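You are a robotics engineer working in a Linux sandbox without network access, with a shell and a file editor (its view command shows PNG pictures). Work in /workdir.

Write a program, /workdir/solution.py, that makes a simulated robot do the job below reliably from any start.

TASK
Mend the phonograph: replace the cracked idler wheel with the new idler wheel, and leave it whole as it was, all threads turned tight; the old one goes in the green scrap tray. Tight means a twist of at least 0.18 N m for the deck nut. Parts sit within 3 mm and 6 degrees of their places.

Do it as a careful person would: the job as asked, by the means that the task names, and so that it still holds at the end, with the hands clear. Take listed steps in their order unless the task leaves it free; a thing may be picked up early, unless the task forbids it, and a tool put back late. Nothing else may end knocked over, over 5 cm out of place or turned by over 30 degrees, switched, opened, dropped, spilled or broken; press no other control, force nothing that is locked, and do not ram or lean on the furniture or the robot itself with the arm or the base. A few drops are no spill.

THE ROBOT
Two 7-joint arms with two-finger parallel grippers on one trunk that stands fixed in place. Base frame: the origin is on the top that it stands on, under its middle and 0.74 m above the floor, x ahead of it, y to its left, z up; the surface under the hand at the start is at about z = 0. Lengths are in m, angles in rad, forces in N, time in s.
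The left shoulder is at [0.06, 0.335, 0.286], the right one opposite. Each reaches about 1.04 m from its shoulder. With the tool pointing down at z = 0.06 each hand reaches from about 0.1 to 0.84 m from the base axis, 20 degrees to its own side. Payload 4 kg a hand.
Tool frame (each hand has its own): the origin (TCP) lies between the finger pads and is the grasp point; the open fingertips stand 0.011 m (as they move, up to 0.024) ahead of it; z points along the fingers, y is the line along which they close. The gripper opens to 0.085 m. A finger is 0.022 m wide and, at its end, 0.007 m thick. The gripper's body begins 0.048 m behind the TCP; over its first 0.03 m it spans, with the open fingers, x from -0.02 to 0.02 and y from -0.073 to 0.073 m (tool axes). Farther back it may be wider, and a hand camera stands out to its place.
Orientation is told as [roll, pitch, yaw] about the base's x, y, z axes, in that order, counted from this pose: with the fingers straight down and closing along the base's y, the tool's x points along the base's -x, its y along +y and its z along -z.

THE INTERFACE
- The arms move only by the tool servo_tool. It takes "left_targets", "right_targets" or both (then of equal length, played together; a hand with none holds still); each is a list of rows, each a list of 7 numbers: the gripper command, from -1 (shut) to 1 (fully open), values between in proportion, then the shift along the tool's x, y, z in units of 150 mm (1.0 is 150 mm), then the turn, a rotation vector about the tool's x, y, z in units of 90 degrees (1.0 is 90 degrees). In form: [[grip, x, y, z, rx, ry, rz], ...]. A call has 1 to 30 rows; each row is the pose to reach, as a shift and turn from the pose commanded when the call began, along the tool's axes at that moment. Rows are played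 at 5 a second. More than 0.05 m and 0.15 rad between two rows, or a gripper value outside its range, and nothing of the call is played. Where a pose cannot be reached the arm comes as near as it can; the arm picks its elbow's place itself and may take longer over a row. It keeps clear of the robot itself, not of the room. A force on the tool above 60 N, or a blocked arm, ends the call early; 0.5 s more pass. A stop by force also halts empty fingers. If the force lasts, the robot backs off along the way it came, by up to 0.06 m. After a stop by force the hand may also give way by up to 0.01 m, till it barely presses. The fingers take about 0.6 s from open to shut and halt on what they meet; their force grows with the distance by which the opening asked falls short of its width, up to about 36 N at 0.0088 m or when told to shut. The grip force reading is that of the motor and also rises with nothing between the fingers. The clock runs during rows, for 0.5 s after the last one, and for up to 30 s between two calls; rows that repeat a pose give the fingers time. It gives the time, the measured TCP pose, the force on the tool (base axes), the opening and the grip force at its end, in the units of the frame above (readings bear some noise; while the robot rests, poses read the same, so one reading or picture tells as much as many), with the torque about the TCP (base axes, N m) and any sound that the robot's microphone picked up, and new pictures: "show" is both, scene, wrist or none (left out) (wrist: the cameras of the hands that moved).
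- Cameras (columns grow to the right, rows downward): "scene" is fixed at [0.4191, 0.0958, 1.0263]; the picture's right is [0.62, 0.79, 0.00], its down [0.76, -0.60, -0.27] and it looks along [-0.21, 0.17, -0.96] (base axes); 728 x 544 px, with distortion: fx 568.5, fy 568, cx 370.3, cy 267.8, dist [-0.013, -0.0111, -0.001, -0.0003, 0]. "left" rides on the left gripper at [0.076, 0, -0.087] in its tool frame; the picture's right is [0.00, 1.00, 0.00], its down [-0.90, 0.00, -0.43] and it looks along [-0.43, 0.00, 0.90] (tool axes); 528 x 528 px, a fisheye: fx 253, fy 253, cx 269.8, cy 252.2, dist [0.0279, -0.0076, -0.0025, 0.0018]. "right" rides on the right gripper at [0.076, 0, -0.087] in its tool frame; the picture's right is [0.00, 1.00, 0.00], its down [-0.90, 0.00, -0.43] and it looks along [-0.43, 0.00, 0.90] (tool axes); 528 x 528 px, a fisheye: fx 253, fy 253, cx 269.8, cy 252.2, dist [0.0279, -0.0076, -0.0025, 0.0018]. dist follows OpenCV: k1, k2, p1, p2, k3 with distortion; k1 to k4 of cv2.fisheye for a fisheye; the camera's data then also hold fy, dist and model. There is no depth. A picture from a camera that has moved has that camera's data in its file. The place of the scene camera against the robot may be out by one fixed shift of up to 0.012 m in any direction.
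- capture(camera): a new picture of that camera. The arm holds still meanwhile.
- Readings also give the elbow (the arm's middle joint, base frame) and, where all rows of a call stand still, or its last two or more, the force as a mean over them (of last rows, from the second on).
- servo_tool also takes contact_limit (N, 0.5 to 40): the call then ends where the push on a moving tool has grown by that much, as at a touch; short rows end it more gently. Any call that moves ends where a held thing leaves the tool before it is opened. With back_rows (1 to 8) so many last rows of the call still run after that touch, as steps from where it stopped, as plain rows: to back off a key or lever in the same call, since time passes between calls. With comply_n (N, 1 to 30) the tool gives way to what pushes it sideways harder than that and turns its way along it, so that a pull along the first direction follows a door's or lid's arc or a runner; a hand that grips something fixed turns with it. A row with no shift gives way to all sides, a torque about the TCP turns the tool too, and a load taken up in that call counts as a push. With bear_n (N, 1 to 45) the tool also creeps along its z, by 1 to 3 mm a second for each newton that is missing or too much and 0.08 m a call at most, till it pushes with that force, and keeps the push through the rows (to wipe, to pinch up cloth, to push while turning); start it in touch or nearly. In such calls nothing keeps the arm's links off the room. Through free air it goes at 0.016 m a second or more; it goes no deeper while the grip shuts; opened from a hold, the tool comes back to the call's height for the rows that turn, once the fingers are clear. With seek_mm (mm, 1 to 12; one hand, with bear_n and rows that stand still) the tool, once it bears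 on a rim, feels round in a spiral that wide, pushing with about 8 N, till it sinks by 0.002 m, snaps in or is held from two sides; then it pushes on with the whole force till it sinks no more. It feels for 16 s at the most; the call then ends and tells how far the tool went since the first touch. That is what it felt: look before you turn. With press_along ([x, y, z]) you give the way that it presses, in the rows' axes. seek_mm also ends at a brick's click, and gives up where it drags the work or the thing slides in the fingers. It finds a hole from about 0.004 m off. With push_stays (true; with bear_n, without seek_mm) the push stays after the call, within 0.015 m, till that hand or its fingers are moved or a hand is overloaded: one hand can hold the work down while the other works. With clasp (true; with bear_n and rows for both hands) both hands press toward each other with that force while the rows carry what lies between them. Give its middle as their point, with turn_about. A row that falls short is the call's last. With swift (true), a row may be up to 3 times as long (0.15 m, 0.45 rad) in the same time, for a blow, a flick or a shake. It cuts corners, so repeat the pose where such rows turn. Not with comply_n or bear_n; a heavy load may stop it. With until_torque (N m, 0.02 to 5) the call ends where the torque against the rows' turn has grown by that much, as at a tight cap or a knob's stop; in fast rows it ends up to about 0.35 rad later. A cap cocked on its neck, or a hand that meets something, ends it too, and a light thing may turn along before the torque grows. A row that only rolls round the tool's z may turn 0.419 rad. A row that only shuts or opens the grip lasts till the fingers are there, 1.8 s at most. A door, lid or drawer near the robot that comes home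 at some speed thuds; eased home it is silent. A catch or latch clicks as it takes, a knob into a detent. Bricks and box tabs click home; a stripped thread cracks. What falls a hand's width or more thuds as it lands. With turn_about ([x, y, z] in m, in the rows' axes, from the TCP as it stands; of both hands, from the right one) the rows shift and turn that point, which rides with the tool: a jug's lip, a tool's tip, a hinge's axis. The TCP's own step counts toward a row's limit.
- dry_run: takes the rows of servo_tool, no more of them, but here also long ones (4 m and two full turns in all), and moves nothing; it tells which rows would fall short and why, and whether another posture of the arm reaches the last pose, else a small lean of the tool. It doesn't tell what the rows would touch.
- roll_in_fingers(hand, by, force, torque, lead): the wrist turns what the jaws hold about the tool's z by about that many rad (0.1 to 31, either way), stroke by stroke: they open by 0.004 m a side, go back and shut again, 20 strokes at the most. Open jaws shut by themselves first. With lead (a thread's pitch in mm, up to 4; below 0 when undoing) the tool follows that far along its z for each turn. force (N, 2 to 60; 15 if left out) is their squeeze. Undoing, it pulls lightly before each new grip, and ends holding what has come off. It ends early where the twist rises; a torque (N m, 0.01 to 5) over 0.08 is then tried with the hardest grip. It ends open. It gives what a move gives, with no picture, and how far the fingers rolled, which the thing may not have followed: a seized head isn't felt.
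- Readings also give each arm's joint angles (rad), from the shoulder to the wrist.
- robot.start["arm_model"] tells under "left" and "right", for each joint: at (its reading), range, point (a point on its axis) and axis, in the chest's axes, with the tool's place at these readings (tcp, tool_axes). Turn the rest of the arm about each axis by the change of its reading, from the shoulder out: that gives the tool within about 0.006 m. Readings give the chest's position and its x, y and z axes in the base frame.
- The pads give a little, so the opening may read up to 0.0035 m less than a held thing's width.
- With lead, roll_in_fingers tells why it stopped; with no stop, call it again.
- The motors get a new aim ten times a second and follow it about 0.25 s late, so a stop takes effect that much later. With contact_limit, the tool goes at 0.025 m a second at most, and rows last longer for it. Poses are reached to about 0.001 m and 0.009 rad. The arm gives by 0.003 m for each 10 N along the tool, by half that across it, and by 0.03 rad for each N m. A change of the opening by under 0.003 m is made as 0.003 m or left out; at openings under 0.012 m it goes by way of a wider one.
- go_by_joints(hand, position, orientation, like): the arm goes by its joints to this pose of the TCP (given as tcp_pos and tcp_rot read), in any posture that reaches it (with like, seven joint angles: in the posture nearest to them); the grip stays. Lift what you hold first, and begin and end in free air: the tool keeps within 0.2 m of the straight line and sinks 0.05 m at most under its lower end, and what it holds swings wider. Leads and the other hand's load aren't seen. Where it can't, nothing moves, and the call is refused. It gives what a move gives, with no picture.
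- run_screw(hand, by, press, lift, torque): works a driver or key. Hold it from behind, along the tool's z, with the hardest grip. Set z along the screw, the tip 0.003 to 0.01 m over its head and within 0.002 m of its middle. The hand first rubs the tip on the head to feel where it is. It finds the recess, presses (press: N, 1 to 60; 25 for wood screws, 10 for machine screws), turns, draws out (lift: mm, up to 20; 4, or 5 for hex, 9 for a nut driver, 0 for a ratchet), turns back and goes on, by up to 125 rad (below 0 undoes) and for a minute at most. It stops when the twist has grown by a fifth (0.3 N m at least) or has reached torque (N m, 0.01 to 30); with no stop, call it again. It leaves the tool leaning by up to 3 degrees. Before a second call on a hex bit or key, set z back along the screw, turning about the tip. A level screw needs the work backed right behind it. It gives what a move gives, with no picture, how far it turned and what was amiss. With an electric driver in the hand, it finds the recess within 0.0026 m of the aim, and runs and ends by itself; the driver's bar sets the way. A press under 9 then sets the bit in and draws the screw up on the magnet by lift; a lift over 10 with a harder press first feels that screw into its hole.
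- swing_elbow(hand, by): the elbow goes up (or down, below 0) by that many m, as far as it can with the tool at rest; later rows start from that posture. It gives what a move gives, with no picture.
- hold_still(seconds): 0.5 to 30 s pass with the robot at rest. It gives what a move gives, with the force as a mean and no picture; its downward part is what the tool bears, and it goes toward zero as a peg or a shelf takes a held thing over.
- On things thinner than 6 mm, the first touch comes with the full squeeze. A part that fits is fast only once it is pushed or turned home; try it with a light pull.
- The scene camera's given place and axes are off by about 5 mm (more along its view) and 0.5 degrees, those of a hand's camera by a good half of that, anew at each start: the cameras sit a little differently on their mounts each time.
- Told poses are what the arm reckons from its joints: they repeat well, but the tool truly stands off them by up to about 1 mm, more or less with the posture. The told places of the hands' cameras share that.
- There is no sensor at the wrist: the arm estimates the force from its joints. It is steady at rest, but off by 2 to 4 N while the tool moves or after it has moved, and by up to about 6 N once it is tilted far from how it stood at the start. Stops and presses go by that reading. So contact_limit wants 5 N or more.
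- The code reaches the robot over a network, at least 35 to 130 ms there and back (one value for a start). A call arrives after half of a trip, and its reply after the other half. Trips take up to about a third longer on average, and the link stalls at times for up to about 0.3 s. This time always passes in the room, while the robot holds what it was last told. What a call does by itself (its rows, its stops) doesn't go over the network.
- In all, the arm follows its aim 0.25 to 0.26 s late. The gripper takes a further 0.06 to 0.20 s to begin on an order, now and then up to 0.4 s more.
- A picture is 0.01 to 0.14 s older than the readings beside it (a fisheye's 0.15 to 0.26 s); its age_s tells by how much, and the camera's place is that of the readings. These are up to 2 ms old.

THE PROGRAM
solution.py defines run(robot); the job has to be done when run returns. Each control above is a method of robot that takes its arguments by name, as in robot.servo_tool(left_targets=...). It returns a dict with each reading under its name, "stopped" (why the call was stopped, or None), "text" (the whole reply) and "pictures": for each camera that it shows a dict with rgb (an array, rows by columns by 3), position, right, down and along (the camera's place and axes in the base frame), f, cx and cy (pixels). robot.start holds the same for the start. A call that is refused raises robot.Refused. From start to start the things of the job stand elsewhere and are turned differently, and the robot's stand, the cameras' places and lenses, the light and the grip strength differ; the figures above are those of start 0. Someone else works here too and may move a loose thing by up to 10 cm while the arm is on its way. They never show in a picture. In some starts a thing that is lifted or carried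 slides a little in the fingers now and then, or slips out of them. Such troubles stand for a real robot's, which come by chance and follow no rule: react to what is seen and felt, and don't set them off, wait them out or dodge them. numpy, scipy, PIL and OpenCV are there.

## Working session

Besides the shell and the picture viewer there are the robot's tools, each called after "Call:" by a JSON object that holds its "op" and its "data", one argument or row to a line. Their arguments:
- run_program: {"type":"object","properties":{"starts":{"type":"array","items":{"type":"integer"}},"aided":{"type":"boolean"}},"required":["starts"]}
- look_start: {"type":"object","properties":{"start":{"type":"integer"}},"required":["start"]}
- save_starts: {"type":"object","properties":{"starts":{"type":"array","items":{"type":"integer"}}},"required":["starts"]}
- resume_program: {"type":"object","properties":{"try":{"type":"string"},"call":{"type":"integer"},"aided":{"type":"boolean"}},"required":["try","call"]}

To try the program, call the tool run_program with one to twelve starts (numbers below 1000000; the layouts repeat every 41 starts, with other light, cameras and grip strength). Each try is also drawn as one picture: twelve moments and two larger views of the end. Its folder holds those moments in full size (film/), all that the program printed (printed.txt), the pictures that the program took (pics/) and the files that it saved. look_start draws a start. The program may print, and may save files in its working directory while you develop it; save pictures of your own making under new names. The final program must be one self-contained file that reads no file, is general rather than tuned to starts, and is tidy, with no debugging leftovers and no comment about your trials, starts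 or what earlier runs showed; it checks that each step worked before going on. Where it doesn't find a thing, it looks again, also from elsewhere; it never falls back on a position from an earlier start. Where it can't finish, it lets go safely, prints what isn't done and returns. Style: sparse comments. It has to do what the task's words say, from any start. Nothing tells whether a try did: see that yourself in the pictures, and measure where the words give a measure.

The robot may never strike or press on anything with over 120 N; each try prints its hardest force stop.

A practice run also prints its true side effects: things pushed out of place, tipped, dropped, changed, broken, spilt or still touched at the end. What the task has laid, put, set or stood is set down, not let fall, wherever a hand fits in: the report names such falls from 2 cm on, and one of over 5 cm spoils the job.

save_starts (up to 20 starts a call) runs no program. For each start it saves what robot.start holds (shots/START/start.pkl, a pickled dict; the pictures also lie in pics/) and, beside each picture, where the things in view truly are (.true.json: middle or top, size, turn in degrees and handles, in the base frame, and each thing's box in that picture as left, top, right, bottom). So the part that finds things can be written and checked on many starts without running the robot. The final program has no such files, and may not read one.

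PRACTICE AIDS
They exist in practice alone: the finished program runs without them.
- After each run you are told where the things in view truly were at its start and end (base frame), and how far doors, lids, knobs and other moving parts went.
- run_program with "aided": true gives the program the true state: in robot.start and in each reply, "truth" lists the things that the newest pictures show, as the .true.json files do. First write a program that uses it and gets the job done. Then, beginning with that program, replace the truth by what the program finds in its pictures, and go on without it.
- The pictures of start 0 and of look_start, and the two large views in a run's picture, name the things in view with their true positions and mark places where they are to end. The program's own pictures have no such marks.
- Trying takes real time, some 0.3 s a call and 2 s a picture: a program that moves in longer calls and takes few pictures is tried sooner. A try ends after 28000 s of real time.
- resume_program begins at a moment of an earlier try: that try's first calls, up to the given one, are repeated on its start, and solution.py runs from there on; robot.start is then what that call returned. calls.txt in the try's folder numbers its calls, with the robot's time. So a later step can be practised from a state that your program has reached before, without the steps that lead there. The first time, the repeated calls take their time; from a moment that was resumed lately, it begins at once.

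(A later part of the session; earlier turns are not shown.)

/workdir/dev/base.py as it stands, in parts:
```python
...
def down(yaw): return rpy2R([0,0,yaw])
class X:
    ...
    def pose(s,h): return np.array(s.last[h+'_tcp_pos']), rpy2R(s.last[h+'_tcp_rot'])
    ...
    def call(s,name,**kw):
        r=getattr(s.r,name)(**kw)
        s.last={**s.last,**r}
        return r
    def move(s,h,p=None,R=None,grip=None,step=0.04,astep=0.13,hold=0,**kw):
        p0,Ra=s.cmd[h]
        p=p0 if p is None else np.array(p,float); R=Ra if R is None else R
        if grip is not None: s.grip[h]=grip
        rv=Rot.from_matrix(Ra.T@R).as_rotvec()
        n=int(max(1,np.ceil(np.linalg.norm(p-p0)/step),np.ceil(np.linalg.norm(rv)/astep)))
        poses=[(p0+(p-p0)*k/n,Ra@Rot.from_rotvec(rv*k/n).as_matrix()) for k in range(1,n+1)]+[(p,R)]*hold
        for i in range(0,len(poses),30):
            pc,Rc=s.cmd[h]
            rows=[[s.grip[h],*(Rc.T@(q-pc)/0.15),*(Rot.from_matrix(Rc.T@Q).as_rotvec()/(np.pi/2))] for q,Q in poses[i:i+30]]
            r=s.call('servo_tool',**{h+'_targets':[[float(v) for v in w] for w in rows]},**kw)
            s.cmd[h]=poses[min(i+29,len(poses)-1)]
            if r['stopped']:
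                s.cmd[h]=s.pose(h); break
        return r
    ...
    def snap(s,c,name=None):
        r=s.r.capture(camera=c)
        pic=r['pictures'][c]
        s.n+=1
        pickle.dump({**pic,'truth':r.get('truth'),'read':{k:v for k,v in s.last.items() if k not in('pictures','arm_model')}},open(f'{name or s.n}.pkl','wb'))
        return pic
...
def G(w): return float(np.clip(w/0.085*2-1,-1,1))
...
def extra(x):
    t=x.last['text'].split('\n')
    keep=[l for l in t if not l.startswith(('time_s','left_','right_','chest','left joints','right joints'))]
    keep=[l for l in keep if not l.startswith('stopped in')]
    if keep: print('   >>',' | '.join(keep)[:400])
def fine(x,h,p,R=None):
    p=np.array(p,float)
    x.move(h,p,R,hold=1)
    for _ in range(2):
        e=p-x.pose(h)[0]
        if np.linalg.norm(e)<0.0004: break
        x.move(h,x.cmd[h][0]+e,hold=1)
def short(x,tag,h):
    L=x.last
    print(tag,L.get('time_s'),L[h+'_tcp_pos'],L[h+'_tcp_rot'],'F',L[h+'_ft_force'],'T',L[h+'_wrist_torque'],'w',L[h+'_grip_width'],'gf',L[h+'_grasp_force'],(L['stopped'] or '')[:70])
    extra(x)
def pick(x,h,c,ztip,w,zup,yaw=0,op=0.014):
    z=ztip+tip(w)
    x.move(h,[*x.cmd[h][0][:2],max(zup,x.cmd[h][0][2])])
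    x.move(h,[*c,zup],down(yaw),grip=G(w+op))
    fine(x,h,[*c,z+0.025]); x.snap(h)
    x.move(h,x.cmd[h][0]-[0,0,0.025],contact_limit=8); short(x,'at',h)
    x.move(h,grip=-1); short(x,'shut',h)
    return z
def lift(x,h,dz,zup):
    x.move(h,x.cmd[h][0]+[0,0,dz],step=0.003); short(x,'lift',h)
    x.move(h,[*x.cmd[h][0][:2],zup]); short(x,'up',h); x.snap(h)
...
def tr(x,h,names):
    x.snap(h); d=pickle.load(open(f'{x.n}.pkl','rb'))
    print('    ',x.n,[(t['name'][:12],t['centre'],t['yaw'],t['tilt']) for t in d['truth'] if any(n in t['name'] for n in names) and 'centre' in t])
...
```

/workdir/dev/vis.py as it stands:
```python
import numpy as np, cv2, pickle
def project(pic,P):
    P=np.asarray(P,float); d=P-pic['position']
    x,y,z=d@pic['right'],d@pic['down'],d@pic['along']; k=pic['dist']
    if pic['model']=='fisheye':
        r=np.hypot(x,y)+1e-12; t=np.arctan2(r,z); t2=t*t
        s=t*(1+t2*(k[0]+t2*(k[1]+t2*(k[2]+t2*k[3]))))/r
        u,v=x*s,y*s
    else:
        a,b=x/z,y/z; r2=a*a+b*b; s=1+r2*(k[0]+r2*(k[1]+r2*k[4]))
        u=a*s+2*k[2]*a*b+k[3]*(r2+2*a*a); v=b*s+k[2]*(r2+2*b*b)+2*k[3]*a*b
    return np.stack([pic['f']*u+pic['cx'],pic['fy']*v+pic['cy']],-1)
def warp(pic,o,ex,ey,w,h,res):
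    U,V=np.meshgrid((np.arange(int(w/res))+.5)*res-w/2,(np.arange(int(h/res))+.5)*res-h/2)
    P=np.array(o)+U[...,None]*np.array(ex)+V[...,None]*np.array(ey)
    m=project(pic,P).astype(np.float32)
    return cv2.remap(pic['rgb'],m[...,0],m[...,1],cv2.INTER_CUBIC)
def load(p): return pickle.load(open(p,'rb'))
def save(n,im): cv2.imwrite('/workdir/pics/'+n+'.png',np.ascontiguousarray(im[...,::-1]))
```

View /workdir/pics/a.png

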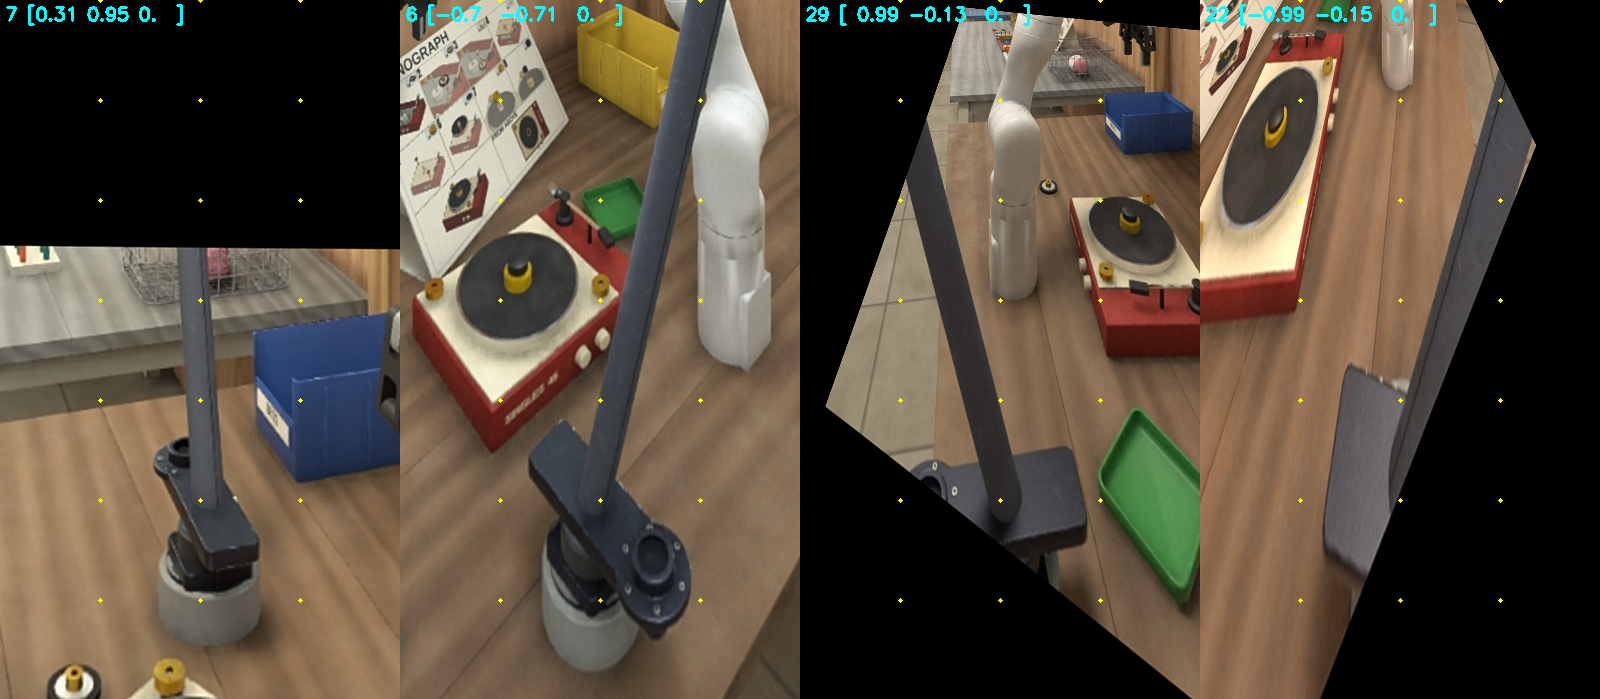

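```bash
cd /workdir; tail -1 runs/010_start3/calls.txt; python3 - <<'E'
s=open('dev/base.py').read()
s=s.replace("if not l.startswith('stopped in')]","if not l.startswith(('stopped in','stops so far'))]")
s=s.replace("""            if r['stopped']:
                s.cmd[h]=s.pose(h); break""","""            if r['stopped'] or 'out of reach' in r['text'] or np.linalg.norm(s.pose(h)[0]-s.cmd[h][0])>0.012:
                s.cmd[h]=s.pose(h); break""")
s+='''
def trial(x,h,seat,zclear,offs,lim=8,depth=0.006):
    for o in offs:
        x.move(h,[*x.cmd[h][0][:2],zclear],step=0.004)
        fine(x,h,[seat[0]+o[0]/1e3,seat[1]+o[1]/1e3,zclear]); e=(x.pose(h)[0][:2]-seat[:2])*1e3
        x.move(h,x.cmd[h][0]-[0,0,depth],step=0.0015,contact_limit=lim)
        L=x.last; print('trial',o,e.round(1),'->',((x.pose(h)[0]-seat)*1e3).round(1),L[h+'_ft_force'],'stop' if L['stopped'] else 'IN')
'''
open('dev/base.py','w').write(s)
E
cat > dev/e8.py <<'E'
def run(robot):
    x=X(robot); h='left'; x.grip[h]=-1
    x.cmd[h]=(x.pose(h)[0],down(-2.967)) if 0 else x.pose(h)
    seat=np.array([0.3644,0.1514,0.0596]); c=seat[:2]; yaw=-2.967
    trial(x,h,seat,seat[2]+0.026,[(4,0),(2,0),(1.4,0),(0,1.4),(0,2),(-1,0),(0,-1)],depth=0.012)
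    x.move(h,[*x.cmd[h][0][:2],seat[2]+0.026],step=0.004)
    fine(x,h,seat+[0.002,0.002,0.024])
    x.call('servo_tool',left_targets=[[-1,0,0,0,0,0,0]]*3,bear_n=8,seek_mm=4); short(x,'seek',h); x.cmd[h]=x.pose(h); tr(x,h,['idler','case'])
    x.move(h,seat-[0,0,0.003],step=0.002,contact_limit=6); short(x,'down',h)
    x.move(h,grip=G(0.032)); x.move(h,[*c,0.15]); x.snap(h)
    print('KEEPER'); z=pick(x,h,[0.451,-0.01],0.0025,0.016,0.15,yaw=yaw); lift(x,h,0.005,0.15)
    seat=np.array([*c,x.pose(h)[0][2]*0+0.0435+0.0266]); x.move(h,[*c,0.15]); x.move(h,[*c,seat[2]+0.012]); tr(x,h,['keeper'])
    trial(x,h,seat,seat[2]+0.010,[(4,0),(2,0),(1.4,0),(0,1.4),(0,0)],depth=0.010,lim=6)
    for k in range(5):
        x.move(h,x.cmd[h][0]-[0,0,0.002],hold=1); short(x,'press',h)
    tr(x,h,['keeper'])
    x.move(h,x.pose(h)[0]); x.move(h,grip=G(0.032)); x.move(h,[*c,0.15]); tr(x,h,['idler'])
E
cat dev/base.py dev/e8.py > solution.py
```

```text
237 669.5 s capture
```

Call:
{"op": "resume_program", "data": {
  "try": "runs/010_start3",
  "call": 237,
  "aided": true
}}

```text
start 3: the program ran to its end; ended at 773 s after 92 calls; force stops 1, the hardest at 73 N; side effects: none; picture: runs/011_start3/film.png
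truly, at the start (base frame, m): phonograph case middle [0.392, 0.161, 0.053], turned -170.0 degrees; new idler wheel middle [0.591, 0.03, 0.009], turned 20.0 degrees; deck plate middle [0.417, 0.161, 0.064], turned -170.0 degrees; turntable platter middle [0.417, 0.161, 0.079], turned -170.0 degrees; singles adaptor ring middle [0.417, 0.161, 0.086], turned -170.0 degrees; deck nut middle [0.516, 0.1, 0.067], turned -170.0 degrees; deck nut middle [0.318, 0.222, 0.067], turned -170.0 degrees; spindle cap middle [0.417, 0.161, 0.104], turned -170.0 degrees; green scrap tray top [0.132, 0.0, 0.004], turned -5.0 degrees; leaflet middle [0.523, -0.249, 0.133], turned 164.0 degrees; scrap tray middle [0.132, 0.0, 0.011], turned 175.0 degrees
truly, at the end (base frame, m): phonograph case middle [0.392, 0.161, 0.053], turned -170.0 degrees; new idler wheel middle [0.365, 0.152, 0.034], turned 21.0 degrees; deck plate middle [0.737, 0.104, 0.018], turned -171.0 degrees; turntable platter middle [0.68, 0.25, 0.017], turned -170.0 degrees; singles adaptor ring middle [0.46, 0.331, 0.008], turned -170.0 degrees; idler keeper cap middle [0.505, 0.02, 0.005], turned -151.0 degrees; deck nut middle [0.37, 0.339, 0.008], turned 23.0 degrees; deck nut middle [0.41, 0.326, 0.008], turned 151.0 degrees; spindle cap middle [0.55, 0.33, 0.008], turned -170.0 degrees; cracked idler wheel middle [0.133, 0.001, 0.013], turned -126.0 degrees; green scrap tray top [0.132, 0.0, 0.004], turned -5.0 degrees; scrap tray middle [0.132, 0.0, 0.011], turned 175.0 degrees; leaflet middle [0.523, -0.249, 0.133], turned 164.0 degrees
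.  24.6] [1.1, 0.6, 1.4] stop
trial (-1, 0) [-1.   0.8] -> [ 0.   0.2 14.3] [2.9, -1.4, 1.9] IN
trial (0, -1) [ 0.3 -0.4] -> [ 0.6 -0.3 14.2] [-0.5, -0.8, 0.2] IN
seek 720.0 [0.3642, 0.1505, 0.0594] [-0.035, 0.037, -2.967] F [-2.6, -1.1, 0.8] T [0.09, -0.17, 0.08] w 0.0155 gf 40.0 stopped in row 3 (left hand): it sank and bears again, or is held from
   >> the left tool went since the first touch: [-0.0017, -0.0026, -0.0246]
     1 [('phonograph c', [0.392, 0.161, 0.053], -170.0, 0), ('new idler wh', [0.365, 0.152, 0.034], 21.0, 2), ('idler keeper', [0.451, -0.01, 0.005], -150.0, 0), ('cracked idle', [0.133, 0.001, 0.013], -126.0, 0)]
down 721.3 [0.3642, 0.1505, 0.0594] [-0.035, 0.037, -2.967] F [-1.9, -1.5, 0.5] T [0.1, -0.12, 0.07] w 0.0155 gf 39.6 stopped in row 2 (left hand): the force on the tool changed by as much
KEEPER
at 730.7 [0.4507, -0.0093, 0.0268] [-0.004, 0.002, -2.965] F [-1.6, -1.0, -0.1] T [0.05, -0.21, 0.16] w 0.0317 gf 0.0 
shut 731.9 [0.4506, -0.0094, 0.0267] [-0.004, 0.002, -2.965] F [-1.6, -1.0, -0.1] T [0.06, -0.2, 0.17] w 0.0 gf 32.5 
lift 732.8 [0.4512, -0.0097, 0.0317] [-0.004, 0.002, -2.967] F [-1.1, -0.6, -1.1] T [0.07, -0.14, -0.17] w 0.0 gf 31.6 
up 734.0 [0.4503, -0.0102, 0.1499] [0.0, 0.0, -2.967] F [-0.7, -0.7, 0.5] T [0.06, -0.04, -0.06] w 0.0 gf 32.2 
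     5 [('idler keeper', [0.505, 0.02, 0.005], -151.0, 0)]
trial (4, 0) [ 4.5 -0.6] -> [ 4.5 -0.6  3.6] [-1.0, -0.5, 1.6] stop
trial (2, 0) [ 2.2 -0.1] -> [1.8 0.2 3.6] [-0.2, -0.3, 0.7] stop
trial (1.4, 0) [1.6 0.4] -> [1.8 0.4 3.5] [-0.4, -0.5, 0.3] stop
trial (0, 1.4) [-0.6  1. ] -> [-0.4  1.5  3.6] [0.0, 0.3, 0.3] stop
trial (0, 0) [0.5 0.5] -> [0.7 0.5 3.6] [0.3, 0.0, 1.7] stop
press 766.4 [0.3651, 0.152, 0.0737] [0.0, -0.002, -2.965] F [-0.5, 0.7, 6.4] T [-0.12, 0.18, -0.02] w 0.0 gf 29.6 
press 767.4 [0.3651, 0.152, 0.0737] [0.002, -0.002, -2.965] F [-1.5, 1.3, 11.6] T [-0.08, 0.2, -0.02] w 0.0 gf 30.2 
press 768.3 [0.3651, 0.152, 0.0737] [0.002, -0.002, -2.965] F [-2.5, 2.1, 16.8] T [-0.08, 0.23, -0.02] w 0.0 gf 30.1 
press 769.3 [0.3651, 0.152, 0.0736] [0.002, -0.002, -2.965] F [-3.4, 2.7, 22.0] T [-0.07, 0.25, -0.02] w 0.0 gf 29.8 
press 770.2 [0.3651, 0.152, 0.0736] [0.004, -0.002, -2.965] F [-4.4, 3.3, 27.3] T [-0.05, 0.27, -0.03] w 0.0 gf 29.6 
     6 [('idler keeper', [0.505, 0.02, 0.005], -151.0, 0)]
     7 [('new idler wh', [0.365, 0.152, 0.034], 21.0, 0), ('idler keeper', [0.505, 0.02, 0.005], -151.0, 0), ('cracked idle', [0.133, 0.001, 0.013], -126.0, 0)]
```

```bash
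cd /workdir; head -16 runs/011_start3/printed.txt | cut -c1-250
```

```text
trial (4, 0) [ 4.2 -0.1] -> [ 3.9 -0.2 24.6] [-1.1, -0.5, 0.3] stop
trial (2, 0) [2.1 0.5] -> [ 0.8 -0.2 22.3] [-1.9, -0.4, 0.3] stop
trial (1.4, 0) [ 1.  -0.6] -> [ 0.9 -0.2 14.2] [-0.1, -0.7, 0.2] IN
trial (0, 1.4) [0.4 1.1] -> [ 0.5  0.4 14.4] [-0.4, -3.9, 0.8] IN
trial (0, 2) [-0.2  2.1] -> [ 0.2  2.  24.6] [1.1, 0.6, 1.4] stop
trial (-1, 0) [-1.   0.8] -> [ 0.   0.2 14.3] [2.9, -1.4, 1.9] IN
trial (0, -1) [ 0.3 -0.4] -> [ 0.6 -0.3 14.2] [-0.5, -0.8, 0.2] IN
seek 720.0 [0.3642, 0.1505, 0.0594] [-0.035, 0.037, -2.967] F [-2.6, -1.1, 0.8] T [0.09, -0.17, 0.08] w 0.0155 gf 40.0 stopped in row 3 (left hand): it sank and bears again, or is held from
   >> the left tool went since the first touch: [-0.0017, -0.0026, -0.0246]
     1 [('phonograph c', [0.392, 0.161, 0.053], -170.0, 0), ('new idler wh', [0.365, 0.152, 0.034], 21.0, 2), ('idler keeper', [0.451, -0.01, 0.005], -150.0, 0), ('cracked idle', [0.133, 0.001, 0.013], -126.0, 0)]
down 721.3 [0.3642, 0.1505, 0.0594] [-0.035, 0.037, -2.967] F [-1.9, -1.5, 0.5] T [0.1, -0.12, 0.07] w 0.0155 gf 39.6 stopped in row 2 (left hand): the force on the tool changed by as much
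KEEPER
at 730.7 [0.4507, -0.0093, 0.0268] [-0.004, 0.002, -2.965] F [-1.6, -1.0, -0.1] T [0.05, -0.21, 0.16] w 0.0317 gf 0.0 
shut 731.9 [0.4506, -0.0094, 0.0267] [-0.004, 0.002, -2.965] F [-1.6, -1.0, -0.1] T [0.06, -0.2, 0.17] w 0.0 gf 32.5 
lift 732.8 [0.4512, -0.0097, 0.0317] [-0.004, 0.002, -2.967] F [-1.1, -0.6, -1.1] T [0.07, -0.14, -0.17] w 0.0 gf 31.6 
up 734.0 [0.4503, -0.0102, 0.1499] [0.0, 0.0, -2.967] F [-0.7, -0.7, 0.5] T [0.06, -0.04, -0.06] w 0.0 gf 32.2 
```

```bash
cd /workdir; python3 -c "
import sys; sys.path.insert(0,'dev')
from vis import *
for i in range(1,6):
    d=load(f'runs/011_start3/{i}.pkl'); print(i,d['read']['time_s'],d['read']['left_tcp_pos'],[(t['centre'],t['yaw']) for t in d['truth'] if 'keeper' in t['name']])
for i in range(7,22):
    d=load(f'runs/010_start3/{i}.pkl'); print(i,d['read']['time_s'],d['read']['left_tcp_pos'],[(t['centre'],t['yaw']) for t in d['truth'] if 'keeper' in t['name']])
ims=[load(f'runs/010_start3/{i}.pkl')['rgb'][60:400,94:434] for i in (4,5,7,9,10,11,13,15,16,17,19,20)]+[load(f'runs/011_start3/{i}.pkl')['rgb'][60:400,94:434] for i in (2,3,7)]
save('a',np.vstack([np.hstack(ims[i:i+5]) for i in (0,5,10)]))
"
```

```text
1 720.0 [0.3642, 0.1505, 0.0594] [([0.451, -0.01, 0.005], -150.0)]
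2 723.4 [0.3642, 0.1518, 0.1499] [([0.451, -0.01, 0.005], -150.0)]
3 729.1 [0.451, -0.0099, 0.0523] [([0.505, 0.02, 0.005], -151.0)]
4 734.0 [0.4503, -0.0102, 0.1499] [([0.505, 0.02, 0.005], -151.0)]
5 737.3 [0.3653, 0.151, 0.0822] [([0.505, 0.02, 0.005], -151.0)]
7 606.9 [0.3642, 0.1516, 0.1515] [([0.365, 0.152, 0.13], -170.0)]
8 612.6 [0.4507, -0.0102, 0.0266] [([0.451, -0.01, 0.005], -170.0)]
9 614.5 [0.4502, -0.0095, 0.0666] [([0.451, -0.01, 0.005], -170.0)]
10 621.3 [0.3647, 0.1516, 0.084] [([0.451, -0.01, 0.005], -170.0)]
11 624.0 [0.3642, 0.1517, 0.0587] [([0.451, -0.01, 0.005], -170.0)]
12 635.6 [0.3643, 0.1517, 0.1508] [([0.451, -0.01, 0.005], -170.0)]
13 635.6 [0.3643, 0.1517, 0.1508] [([0.451, -0.01, 0.005], -170.0)]
14 641.4 [0.1324, 0.0005, 0.0378] [([0.451, -0.01, 0.005], -170.0)]
15 643.4 [0.1316, -0.0008, 0.0781] [([0.451, -0.01, 0.005], -170.0)]
16 647.9 [0.3649, 0.1507, 0.1296] [([0.451, -0.01, 0.005], -170.0)]
17 653.9 [0.5909, 0.0299, 0.0583] [([0.451, -0.01, 0.005], -170.0)]
18 656.7 [0.5907, 0.03, 0.0344] [([0.451, -0.01, 0.005], -170.0)]
19 659.3 [0.5913, 0.0306, 0.1492] [([0.451, -0.01, 0.005], -170.0)]
20 665.0 [0.365, 0.1511, 0.0912] [([0.451, -0.01, 0.005], -170.0)]
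21 669.4 [0.3648, 0.1512, 0.0596] [([0.451, -0.01, 0.005], -170.0)]
```

View /workdir/pics/a.png

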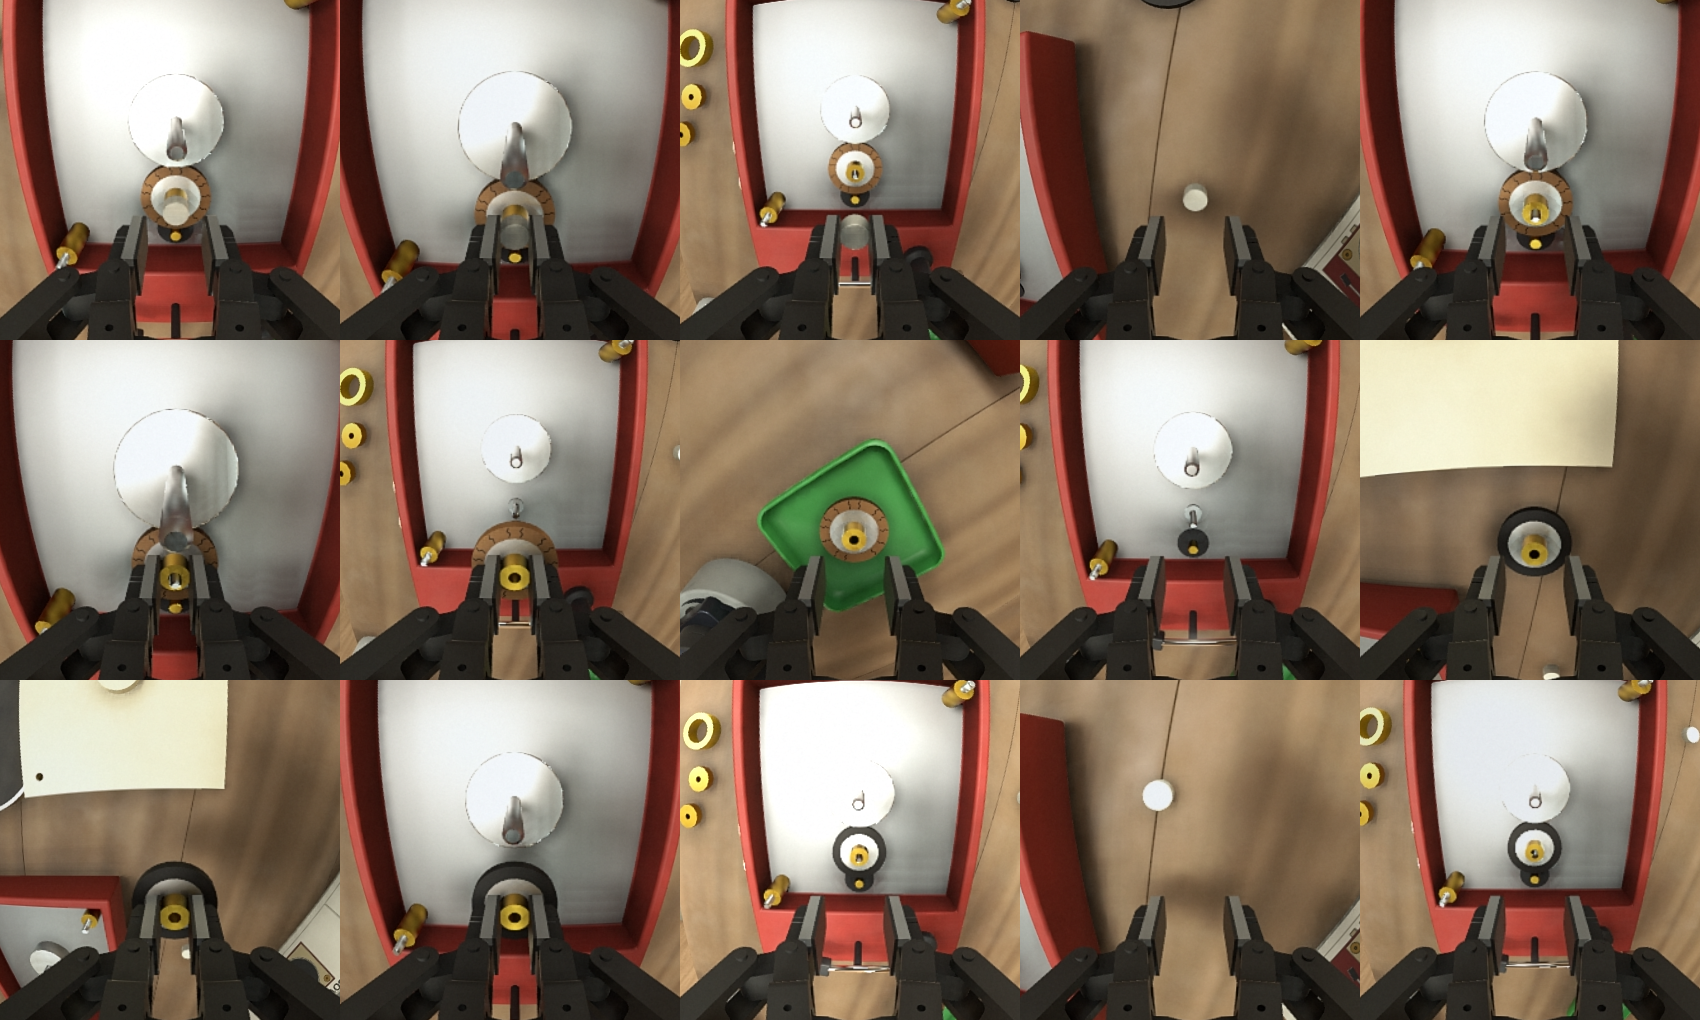

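```bash
cd /workdir; tail -1 runs/011_start3/calls.txt; cat >> dev/base.py <<'E'
def roll(x,h,ang,step=0.41,hold=0,dz=0,**kw):
    n=int(np.ceil(abs(ang)/step)); p,R=x.cmd[h]
    rows=[]
    for k in list(range(1,n+1))+[n]*hold:
        rows.append([x.grip[h],0,0,dz*k/n/0.15,0,0,float(ang*k/n/(np.pi/2))])
    r=x.call('servo_tool',**{h+'_targets':rows},**kw)
    x.cmd[h]=(p+R[:,2]*dz,R@Rot.from_rotvec([0,0,ang]).as_matrix())
    if r['stopped'] or 'out of reach' in r['text']: x.cmd[h]=x.pose(h)
    return r
E
cat > dev/e9.py <<'E'
def run(robot):
    x=X(robot); h='left'; x.grip[h]=G(0.032)
    c=np.array([0.3644,0.1514]); yaw=-2.967
    print('KEEPER'); z=pick(x,h,[0.505,0.02],0.0025,0.016,0.15,yaw=yaw); z=x.pose(h)[0][2]; lift(x,h,0.005,0.15)
    seat=np.array([*c,0.0435+z]); x.move(h,[*c,0.15]); x.move(h,[*c,seat[2]+0.012]); tr(x,h,['keeper'])
    trial(x,h,seat,seat[2]+0.010,[(4,0),(2,0),(0,1.4),(0,0)],depth=0.010,lim=6)
    for k in range(5):
        x.move(h,x.cmd[h][0]-[0,0,0.002],hold=1); short(x,'press',h)
    x.move(h,x.pose(h)[0]); x.move(h,grip=G(0.032)); x.move(h,[*c,0.15]); tr(x,h,['idler'])
    print('DECK'); x.move(h,[0.7,0.12,0.13],down(-2.9)); x.move(h,[0.735,0.104,0.11],grip=G(0.06)); tr(x,h,['deck p'])
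    x.move(h,[0.735,0.104,0.042],contact_limit=6); x.move(h,grip=-1); short(x,'shut',h); x.move(h,[0.735,0.104,0.08],step=0.01)
    x.move(h,[0.68,0.0,0.08]); x.move(h,[0.68,0,0.025],step=0.003,contact_limit=8); short(x,'down',h); x.move(h,grip=G(0.06)); x.move(h,[0.68,0,0.08]); tr(x,h,['deck p'])
    t=[t for t in pickle.load(open(f'{x.n}.pkl','rb'))['truth'] if t['name']=='deck plate'][0]
    z=pick(x,h,t['centre'][:2],0.007,0.036,0.08,yaw=-2.3); z=x.pose(h)[0][2]; lift(x,h,0.01,0.145)
    c=np.array([0.417,0.161]); x.move(h,[*c,0.15],down(-2.3+np.radians(-170-t['yaw']))); tr(x,h,['deck p'])
    seat=np.array([*c,z+0.055])
    trial(x,h,seat,seat[2]+0.055,[(5,0),(2.5,0),(0,1.7),(0,0)],depth=0.012,lim=6)
    R=x.cmd[h][1]
    x.move(h,x.cmd[h][0]-[0,0,0.027],step=0.003,contact_limit=8); short(x,'mid',h)
    for dy in (3,1.5,0.8,0):
        x.move(h,[*x.cmd[h][0][:2],seat[2]+0.016],step=0.004); x.move(h,R=Rot.from_rotvec([0,0,np.radians(dy)]).as_matrix()@R,hold=1)
        x.move(h,x.cmd[h][0]-[0,0,0.02],step=0.002,contact_limit=6); print(dy,(x.pose(h)[0]-seat).round(4)); short(x,'  ',h); tr(x,h,['deck p'])
    x.move(h,grip=G(0.055)); x.move(h,[*c,0.16]); tr(x,h,['deck p','case'])
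E
cat dev/base.py dev/e9.py > solution.py
```

```text
329 773.2 s capture
```

Call:
{"op": "resume_program", "data": {
  "try": "runs/011_start3",
  "call": 329,
  "aided": true
}}

```text
start 3: the program ran to its end; ended at 885 s after 100 calls; force stops 0; side effects: none; picture: runs/012_start3/film.png
truly, at the start (base frame, m): phonograph case middle [0.392, 0.161, 0.053], turned -170.0 degrees; new idler wheel middle [0.591, 0.03, 0.009], turned 20.0 degrees; deck plate middle [0.417, 0.161, 0.064], turned -170.0 degrees; turntable platter middle [0.417, 0.161, 0.079], turned -170.0 degrees; singles adaptor ring middle [0.417, 0.161, 0.086], turned -170.0 degrees; deck nut middle [0.516, 0.1, 0.067], turned -170.0 degrees; deck nut middle [0.318, 0.222, 0.067], turned -170.0 degrees; spindle cap middle [0.417, 0.161, 0.104], turned -170.0 degrees; green scrap tray top [0.132, 0.0, 0.004], turned -5.0 degrees; leaflet middle [0.523, -0.249, 0.133], turned 164.0 degrees; scrap tray middle [0.132, 0.0, 0.011], turned 175.0 degrees
truly, at the end (base frame, m): phonograph case middle [0.392, 0.161, 0.053], turned -170.0 degrees; deck plate middle [0.418, 0.161, 0.08], turned -175.0 degrees; turntable platter middle [0.68, 0.25, 0.017], turned -170.0 degrees; singles adaptor ring middle [0.46, 0.331, 0.008], turned -170.0 degrees; deck nut middle [0.37, 0.339, 0.008], turned 23.0 degrees; deck nut middle [0.41, 0.326, 0.008], turned 151.0 degrees; spindle cap middle [0.55, 0.33, 0.008], turned -170.0 degrees; cracked idler wheel middle [0.133, 0.001, 0.013], turned -126.0 degrees; green scrap tray top [0.132, 0.0, 0.004], turned -5.0 degrees; scrap tray middle [0.132, 0.0, 0.011], turned 175.0 degrees; leaflet middle [0.523, -0.249,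 0.133], turned 164.0 degrees
1.0, 6)]
shut 823.9 [0.734, 0.104, 0.0421] [-0.001, 0.001, -2.901] F [-0.9, 0.2, -0.9] T [-0.15, -0.16, 0.09] w 0.0363 gf 40.1 
down 831.0 [0.6799, 0.0003, 0.0333] [0.012, 0.0, -2.897] F [-1.0, 0.6, -1.7] T [-0.5, -0.34, 0.07] w 0.0356 gf 38.6 stopped in row 19 (left hand): the force on the tool changed by as muc
     6 [('deck plate', [0.682, 0.001, 0.009], -171.0, 0)]
at 840.1 [0.6815, 0.0012, 0.0296] [-0.012, 0.011, -2.307] F [-0.7, -0.5, 0.2] T [0.05, -0.08, 0.09] w 0.0505 gf 0.0 
shut 841.8 [0.6819, 0.0009, 0.03] [-0.009, 0.011, -2.306] F [-0.4, -0.7, 0.1] T [-0.01, -0.07, 0.05] w 0.0356 gf 39.9 
lift 843.2 [0.6814, 0.0012, 0.0398] [-0.01, 0.011, -2.307] F [0.0, 1.0, -1.6] T [-0.22, -0.08, -0.17] w 0.0356 gf 40.4 
up 844.5 [0.682, 0.0, 0.1447] [-0.01, 0.011, -2.307] F [-0.3, 0.1, -0.8] T [-0.04, -0.01, -0.11] w 0.0356 gf 39.2 
     9 [('deck plate', [0.417, 0.162, 0.131], -170.0, 0)]
trial (5, 0) [ 4.9 -0.2] -> [ 4.4  0.8 50.3] [-0.9, 0.2, -2.5] stop
trial (2.5, 0) [3.  0.2] -> [ 1.4 -0.1 44.1] [-1.7, 0.0, -1.5] stop
trial (0, 1.7) [-0.4  1.9] -> [-0.2  2.3 50.6] [-0.4, 0.0, -1.7] stop
trial (0, 0) [-0.2  0.1] -> [ 0.2 -0.5 42.7] [-0.4, 0.3, -2.1] IN
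mid 871.4 [0.4175, 0.1605, 0.1013] [-0.009, 0.007, -2.292] F [-0.1, -0.5, 2.1] T [-0.14, -0.14, 0.01] w 0.0347 gf 39.3 
3 [-0.0002 -0.0009  0.0165]
   874.1 [0.4168, 0.1601, 0.1015] [-0.012, 0.009, -2.236] F [-0.6, 0.7, -2.1] T [-0.16, 0.0, -0.08] w 0.0347 gf 39.1 stopped in row 2 (left hand): the force on the tool changed by as much
     10 [('deck plate', [0.417, 0.161, 0.08], -172.0, 1)]
1.5 [ 0.     -0.001   0.0165]
   877.3 [0.417, 0.16, 0.1015] [-0.01, 0.009, -2.262] F [-1.3, 0.5, -2.4] T [-0.07, -0.24, 0.0] w 0.0347 gf 39.8 stopped in row 3 (left hand): the force on the tool changed by as much
     11 [('deck plate', [0.417, 0.161, 0.08], -173.0, 0)]
0.8 [-0.0001 -0.001   0.0166]
   880.2 [0.4169, 0.16, 0.1016] [-0.015, 0.005, -2.28] F [-0.3, 0.4, -0.5] T [-0.11, -0.03, -0.19] w 0.0347 gf 39.4 stopped in row 3 (left hand): the force on the tool changed by as much
     12 [('deck plate', [0.417, 0.161, 0.08], -174.0, 1)]
0 [ 0.0004 -0.0008  0.0166]
   883.1 [0.4174, 0.1602, 0.1016] [-0.016, 0.014, -2.288] F [-0.4, -0.4, 0.0] T [0.03, -0.15, -0.14] w 0.0347 gf 39.6 stopped in row 3 (left hand): the force on the tool changed by as much
     13 [('deck plate', [0.418, 0.161, 0.08], -175.0, 1)]
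     14 [('phonograph c', [0.392, 0.161, 0.053], -170.0, 0), ('deck plate', [0.417, 0.161, 0.08], -175.0, 0)]
```

```bash
cd /workdir; head -28 runs/012_start3/printed.txt | cut -c1-250; tail -1 runs/012_start3/calls.txt
```

```text
KEEPER
at 780.5 [0.5051, 0.0202, 0.0269] [0.0, -0.002, -2.967] F [-0.1, 0.0, 1.0] T [0.03, 0.03, -0.01] w 0.0287 gf 0.0 
shut 781.6 [0.5052, 0.0205, 0.0278] [0.0, -0.002, -2.967] F [0.1, 0.1, 0.3] T [-0.01, 0.06, -0.1] w 0.0158 gf 39.7 
lift 782.6 [0.5053, 0.0202, 0.0327] [0.0, -0.002, -2.965] F [-0.8, 0.0, 0.1] T [0.0, -0.12, -0.23] w 0.0158 gf 39.6 
up 783.9 [0.5059, 0.0202, 0.1496] [0.0, -0.002, -2.967] F [-1.1, -0.2, -0.2] T [0.05, -0.23, -0.13] w 0.0158 gf 40.4 
     3 [('idler keeper', [0.364, 0.151, 0.06], -151.0, 0)]
trial (4, 0) [4.2 0.6] -> [4.2 0.6 6.6] [-0.4, 0.2, 0.8] stop
trial (2, 0) [1.9 0.1] -> [ 1.4 -0.2  1. ] [-3.1, 1.7, 3.6] IN
trial (0, 1.4) [0.1 1.1] -> [0.8 0.3 1.1] [-0.2, -0.2, 0.9] stop
trial (0, 0) [-0.1  0.4] -> [ 0.7 -0.1  1.1] [-0.3, 0.5, 2.7] IN
press 808.4 [0.3654, 0.1511, 0.0723] [0.0, -0.002, -2.965] F [-1.3, 0.7, 8.9] T [0.06, -0.01, 0.06] w 0.0158 gf 39.8 
press 809.4 [0.3655, 0.1511, 0.0722] [0.002, 0.0, -2.965] F [-0.6, 0.9, 11.1] T [0.05, -0.02, 0.05] w 0.0158 gf 40.0 
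press 810.3 [0.3657, 0.1511, 0.072] [0.002, 0.0, -2.965] F [-1.4, 1.5, 16.1] T [0.06, 0.03, 0.07] w 0.0158 gf 39.8 
press 811.3 [0.3654, 0.1516, 0.0711] [0.002, 0.0, -2.965] F [-3.0, 2.0, 20.0] T [0.16, -0.03, 0.01] w 0.0158 gf 39.9 
   >> heard: snap
press 812.2 [0.3654, 0.1516, 0.071] [0.002, 0.0, -2.965] F [-3.3, 2.0, 24.0] T [0.14, -0.04, 0.02] w 0.0158 gf 40.1 
     4 [('new idler wh', [0.365, 0.152, 0.034], 21.0, 0), ('idler keeper', [0.365, 0.152, 0.049], -149.0, 0), ('cracked idle', [0.133, 0.001, 0.013], -126.0, 0)]
DECK
     5 [('deck plate', [0.737, 0.104, 0.018], -171.0, 6)]
shut 823.9 [0.734, 0.104, 0.0421] [-0.001, 0.001, -2.901] F [-0.9, 0.2, -0.9] T [-0.15, -0.16, 0.09] w 0.0363 gf 40.1 
down 831.0 [0.6799, 0.0003, 0.0333] [0.012, 0.0, -2.897] F [-1.0, 0.6, -1.7] T [-0.5, -0.34, 0.07] w 0.0356 gf 38.6 stopped in row 19 (left hand): the force on the tool changed by as muc
     6 [('deck plate', [0.682, 0.001, 0.009], -171.0, 0)]
at 840.1 [0.6815, 0.0012, 0.0296] [-0.012, 0.011, -2.307] F [-0.7, -0.5, 0.2] T [0.05, -0.08, 0.09] w 0.0505 gf 0.0 
shut 841.8 [0.6819, 0.0009, 0.03] [-0.009, 0.011, -2.306] F [-0.4, -0.7, 0.1] T [-0.01, -0.07, 0.05] w 0.0356 gf 39.9 
lift 843.2 [0.6814, 0.0012, 0.0398] [-0.01, 0.011, -2.307] F [0.0, 1.0, -1.6] T [-0.22, -0.08, -0.17] w 0.0356 gf 40.4 
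up 844.5 [0.682, 0.0, 0.1447] [-0.01, 0.011, -2.307] F [-0.3, 0.1, -0.8] T [-0.04, -0.01, -0.11] w 0.0356 gf 39.2 
     9 [('deck plate', [0.417, 0.162, 0.131], -170.0, 0)]
trial (5, 0) [ 4.9 -0.2] -> [ 4.4  0.8 50.3] [-0.9, 0.2, -2.5] stop
429 885.1 s capture
```

```bash
cd /workdir; cat > dev/e10.py <<'E'
def run(robot):
    x=X(robot); h='left'; x.grip[h]=G(0.055)
    c=np.array([0.4172,0.161]); y0=np.radians(-170.1+45)
    x.move(h,[*c,0.125],down(np.radians(-130))); x.move(h,[*c,0.1010],step=0.005,hold=1); x.move(h,grip=-1); short(x,'shut',h)
    seat=np.array([*c,0.085])
    for dy in (2,1.2,-1.2,0.7,0):
        x.move(h,[*c,0.105],step=0.004); x.move(h,R=down(y0+np.radians(dy)),hold=1)
        x.move(h,x.cmd[h][0]-[0,0,0.024],step=0.003,contact_limit=8); print(dy,(x.pose(h)[0]-seat).round(4)); short(x,'  ',h)
    x.move(h,grip=G(0.055)); x.move(h,[*c,0.16]); tr(x,h,['deck p','case'])
    az=-0.467
    print('NUT'); z=pick(x,h,[0.37,0.339],0.004,0.026,0.13,yaw=-1.2); z=x.pose(h)[0][2]; lift(x,h,0.005,0.15)
    n=np.array([0.516,0.1]); x.move(h,[*n,0.15],down(az-0.6)); x.move(h,[*n,z+0.08]); tr(x,h,['nut'])
    seat=np.array([*n,z+0.059])
    trial(x,h,seat,seat[2]+0.016,[(5,0),(2.5,0),(0,1.7),(0,0)],depth=0.014,lim=6)
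    for k in range(10):
        x.move(h,x.pose(h)[0]-[0,0,0.002])
        roll(x,h,5.0,until_torque=0.3); short(x,'turn',h); print(x.last['left_joint angles'])
        if x.last['stopped']: break
        x.move(h,x.pose(h)[0],grip=G(0.036)); roll(x,h,-5.0); short(x,'back',h); 
        if k%3==0: tr(x,h,['nut'])
        x.move(h,[*n,x.cmd[h][0][2]],grip=-1); short(x,'shut',h)
        if k==6: break
    tr(x,h,['nut'])
E
cat dev/base.py dev/e10.py > solution.py
```

```text
(no output)
```

Call:
{"op": "resume_program", "data": {
  "try": "runs/012_start3",
  "call": 429,
  "aided": true
}}

```text
start 3: the program ran to its end; ended at 1032 s after 92 calls; force stops 0; side effects: rp nut1 is still touched; picture: runs/013_start3/film.png
truly, at the start (base frame, m): phonograph case middle [0.392, 0.161, 0.053], turned -170.0 degrees; new idler wheel middle [0.591, 0.03, 0.009], turned 20.0 degrees; deck plate middle [0.417, 0.161, 0.064], turned -170.0 degrees; turntable platter middle [0.417, 0.161, 0.079], turned -170.0 degrees; singles adaptor ring middle [0.417, 0.161, 0.086], turned -170.0 degrees; deck nut middle [0.516, 0.1, 0.067], turned -170.0 degrees; deck nut middle [0.318, 0.222, 0.067], turned -170.0 degrees; spindle cap middle [0.417, 0.161, 0.104], turned -170.0 degrees; green scrap tray top [0.132, 0.0, 0.004], turned -5.0 degrees; leaflet middle [0.523, -0.249, 0.133], turned 164.0 degrees; scrap tray middle [0.132, 0.0, 0.011], turned 175.0 degrees
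truly, at the end (base frame, m): phonograph case middle [0.392, 0.162, 0.053], turned -170.0 degrees; deck plate middle [0.417, 0.161, 0.064], turned -171.0 degrees; turntable platter middle [0.68, 0.25, 0.017], turned -170.0 degrees; singles adaptor ring middle [0.46, 0.331, 0.008], turned -170.0 degrees; deck nut middle [0.517, 0.101, 0.067], turned -180.0 degrees; deck nut middle [0.41, 0.326, 0.008], turned 151.0 degrees; spindle cap middle [0.55, 0.33, 0.008], turned -170.0 degrees; cracked idler wheel middle [0.133, 0.001, 0.013], turned -126.0 degrees; green scrap tray top [0.132, 0.0, 0.004], turned -5.0 degrees; leaflet middle [0.523, -0.249, 0.133], turned 164.0 degrees; scrap tray middle [0.132, 0.0, 0.011], turned 175.0 degrees
, -0.06, 0.0] w 0.036 gf 0.1 
shut 970.1 [0.5158, 0.0999, 0.0916] [0.007, 0.004, -1.066] F [-1.6, -2.1, 0.3] T [-0.21, -0.14, -0.06] w 0.0257 gf 40.1 
turn 975.9 [0.5154, 0.0997, 0.0911] [-0.002, -0.002, 0.213] F [-3.9, -2.6, 1.6] T [-0.15, -0.27, -0.08] w 0.0257 gf 40.0 
[-0.133, 1.08, -1.216, 1.557, 1.051, 1.264, 1.676]
back 981.7 [0.5149, 0.0998, 0.0911] [0.007, 0.002, -1.067] F [-1.1, -0.1, 0.2] T [-0.11, -0.16, -0.04] w 0.0363 gf 0.1 
shut 982.6 [0.5155, 0.1003, 0.0912] [0.007, 0.002, -1.068] F [-0.6, -1.1, 0.3] T [-0.08, -0.17, -0.09] w 0.0257 gf 40.0 
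turn 988.4 [0.5147, 0.0996, 0.0906] [0.0, -0.005, 0.209] F [-2.7, -3.5, 0.8] T [0.11, -0.23, 0.02] w 0.0257 gf 39.7 
[-0.112, 1.033, -1.14, 1.562, 0.991, 1.208, 1.71]
back 994.2 [0.5147, 0.0998, 0.0911] [0.009, 0.0, -1.061] F [-0.6, 0.2, -1.4] T [-0.16, -0.1, -0.06] w 0.0363 gf 0.0 
     6 [('deck nut', [0.516, 0.1, 0.069], -44.0, 0), ('deck nut', [0.41, 0.326, 0.008], 151.0, 0)]
shut 995.6 [0.5154, 0.1005, 0.0908] [0.007, 0.0, -1.063] F [-1.7, -0.7, -0.4] T [-0.28, -0.12, -0.04] w 0.0248 gf 39.4 
turn 1000.8 [0.5151, 0.1002, 0.09] [-0.005, -0.009, 0.215] F [-3.1, -1.5, 0.7] T [-0.15, -0.19, -0.04] w 0.0241 gf 39.8 
[-0.136, 1.082, -1.222, 1.567, 1.063, 1.26, 1.662]
back 1006.5 [0.5158, 0.1005, 0.091] [0.012, 0.002, -1.058] F [-1.0, 0.0, -0.1] T [-0.13, -0.15, -0.17] w 0.036 gf 0.1 
shut 1007.6 [0.5158, 0.1008, 0.0905] [0.012, 0.003, -1.068] F [-0.9, -0.2, 0.0] T [-0.02, -0.2, 0.01] w 0.0257 gf 39.5 
turn 1012.8 [0.515, 0.1004, 0.0899] [-0.001, -0.007, 0.216] F [-2.5, -1.8, 1.9] T [-0.12, -0.31, -0.17] w 0.0257 gf 40.0 
[-0.115, 1.037, -1.145, 1.566, 1.0, 1.208, 1.7]
back 1018.6 [0.515, 0.1009, 0.0905] [0.005, 0.002, -1.065] F [-0.6, 0.5, -0.4] T [-0.08, -0.18, 0.02] w 0.0363 gf 0.1 
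shut 1019.9 [0.5158, 0.1011, 0.0903] [0.007, 0.002, -1.065] F [-1.1, 0.6, 0.0] T [-0.04, -0.28, 0.01] w 0.0257 gf 40.0 
turn 1025.1 [0.5153, 0.1006, 0.0897] [0.0, -0.004, 0.21] F [-4.0, -2.0, 2.0] T [-0.23, -0.21, -0.1] w 0.0251 gf 39.5 
[-0.133, 1.086, -1.22, 1.559, 1.059, 1.269, 1.674]
back 1031.0 [0.515, 0.1009, 0.0901] [0.009, 0.005, -1.064] F [-0.6, -0.3, 0.1] T [-0.04, -0.12, 0.01] w 0.0363 gf 0.0 
     7 [('deck nut', [0.517, 0.101, 0.067], -180.0, 0), ('deck nut', [0.41, 0.326, 0.008], 151.0, 0)]
shut 1032.2 [0.5159, 0.1009, 0.0902] [0.009, 0.005, -1.066] F [-1.5, 0.5, 0.7] T [-0.1, -0.08, -0.03] w 0.0248 gf 39.4 
     8 [('deck nut', [0.517, 0.101, 0.067], -180.0, 0), ('deck nut', [0.41, 0.326, 0.008], 151.0, 0)]
```

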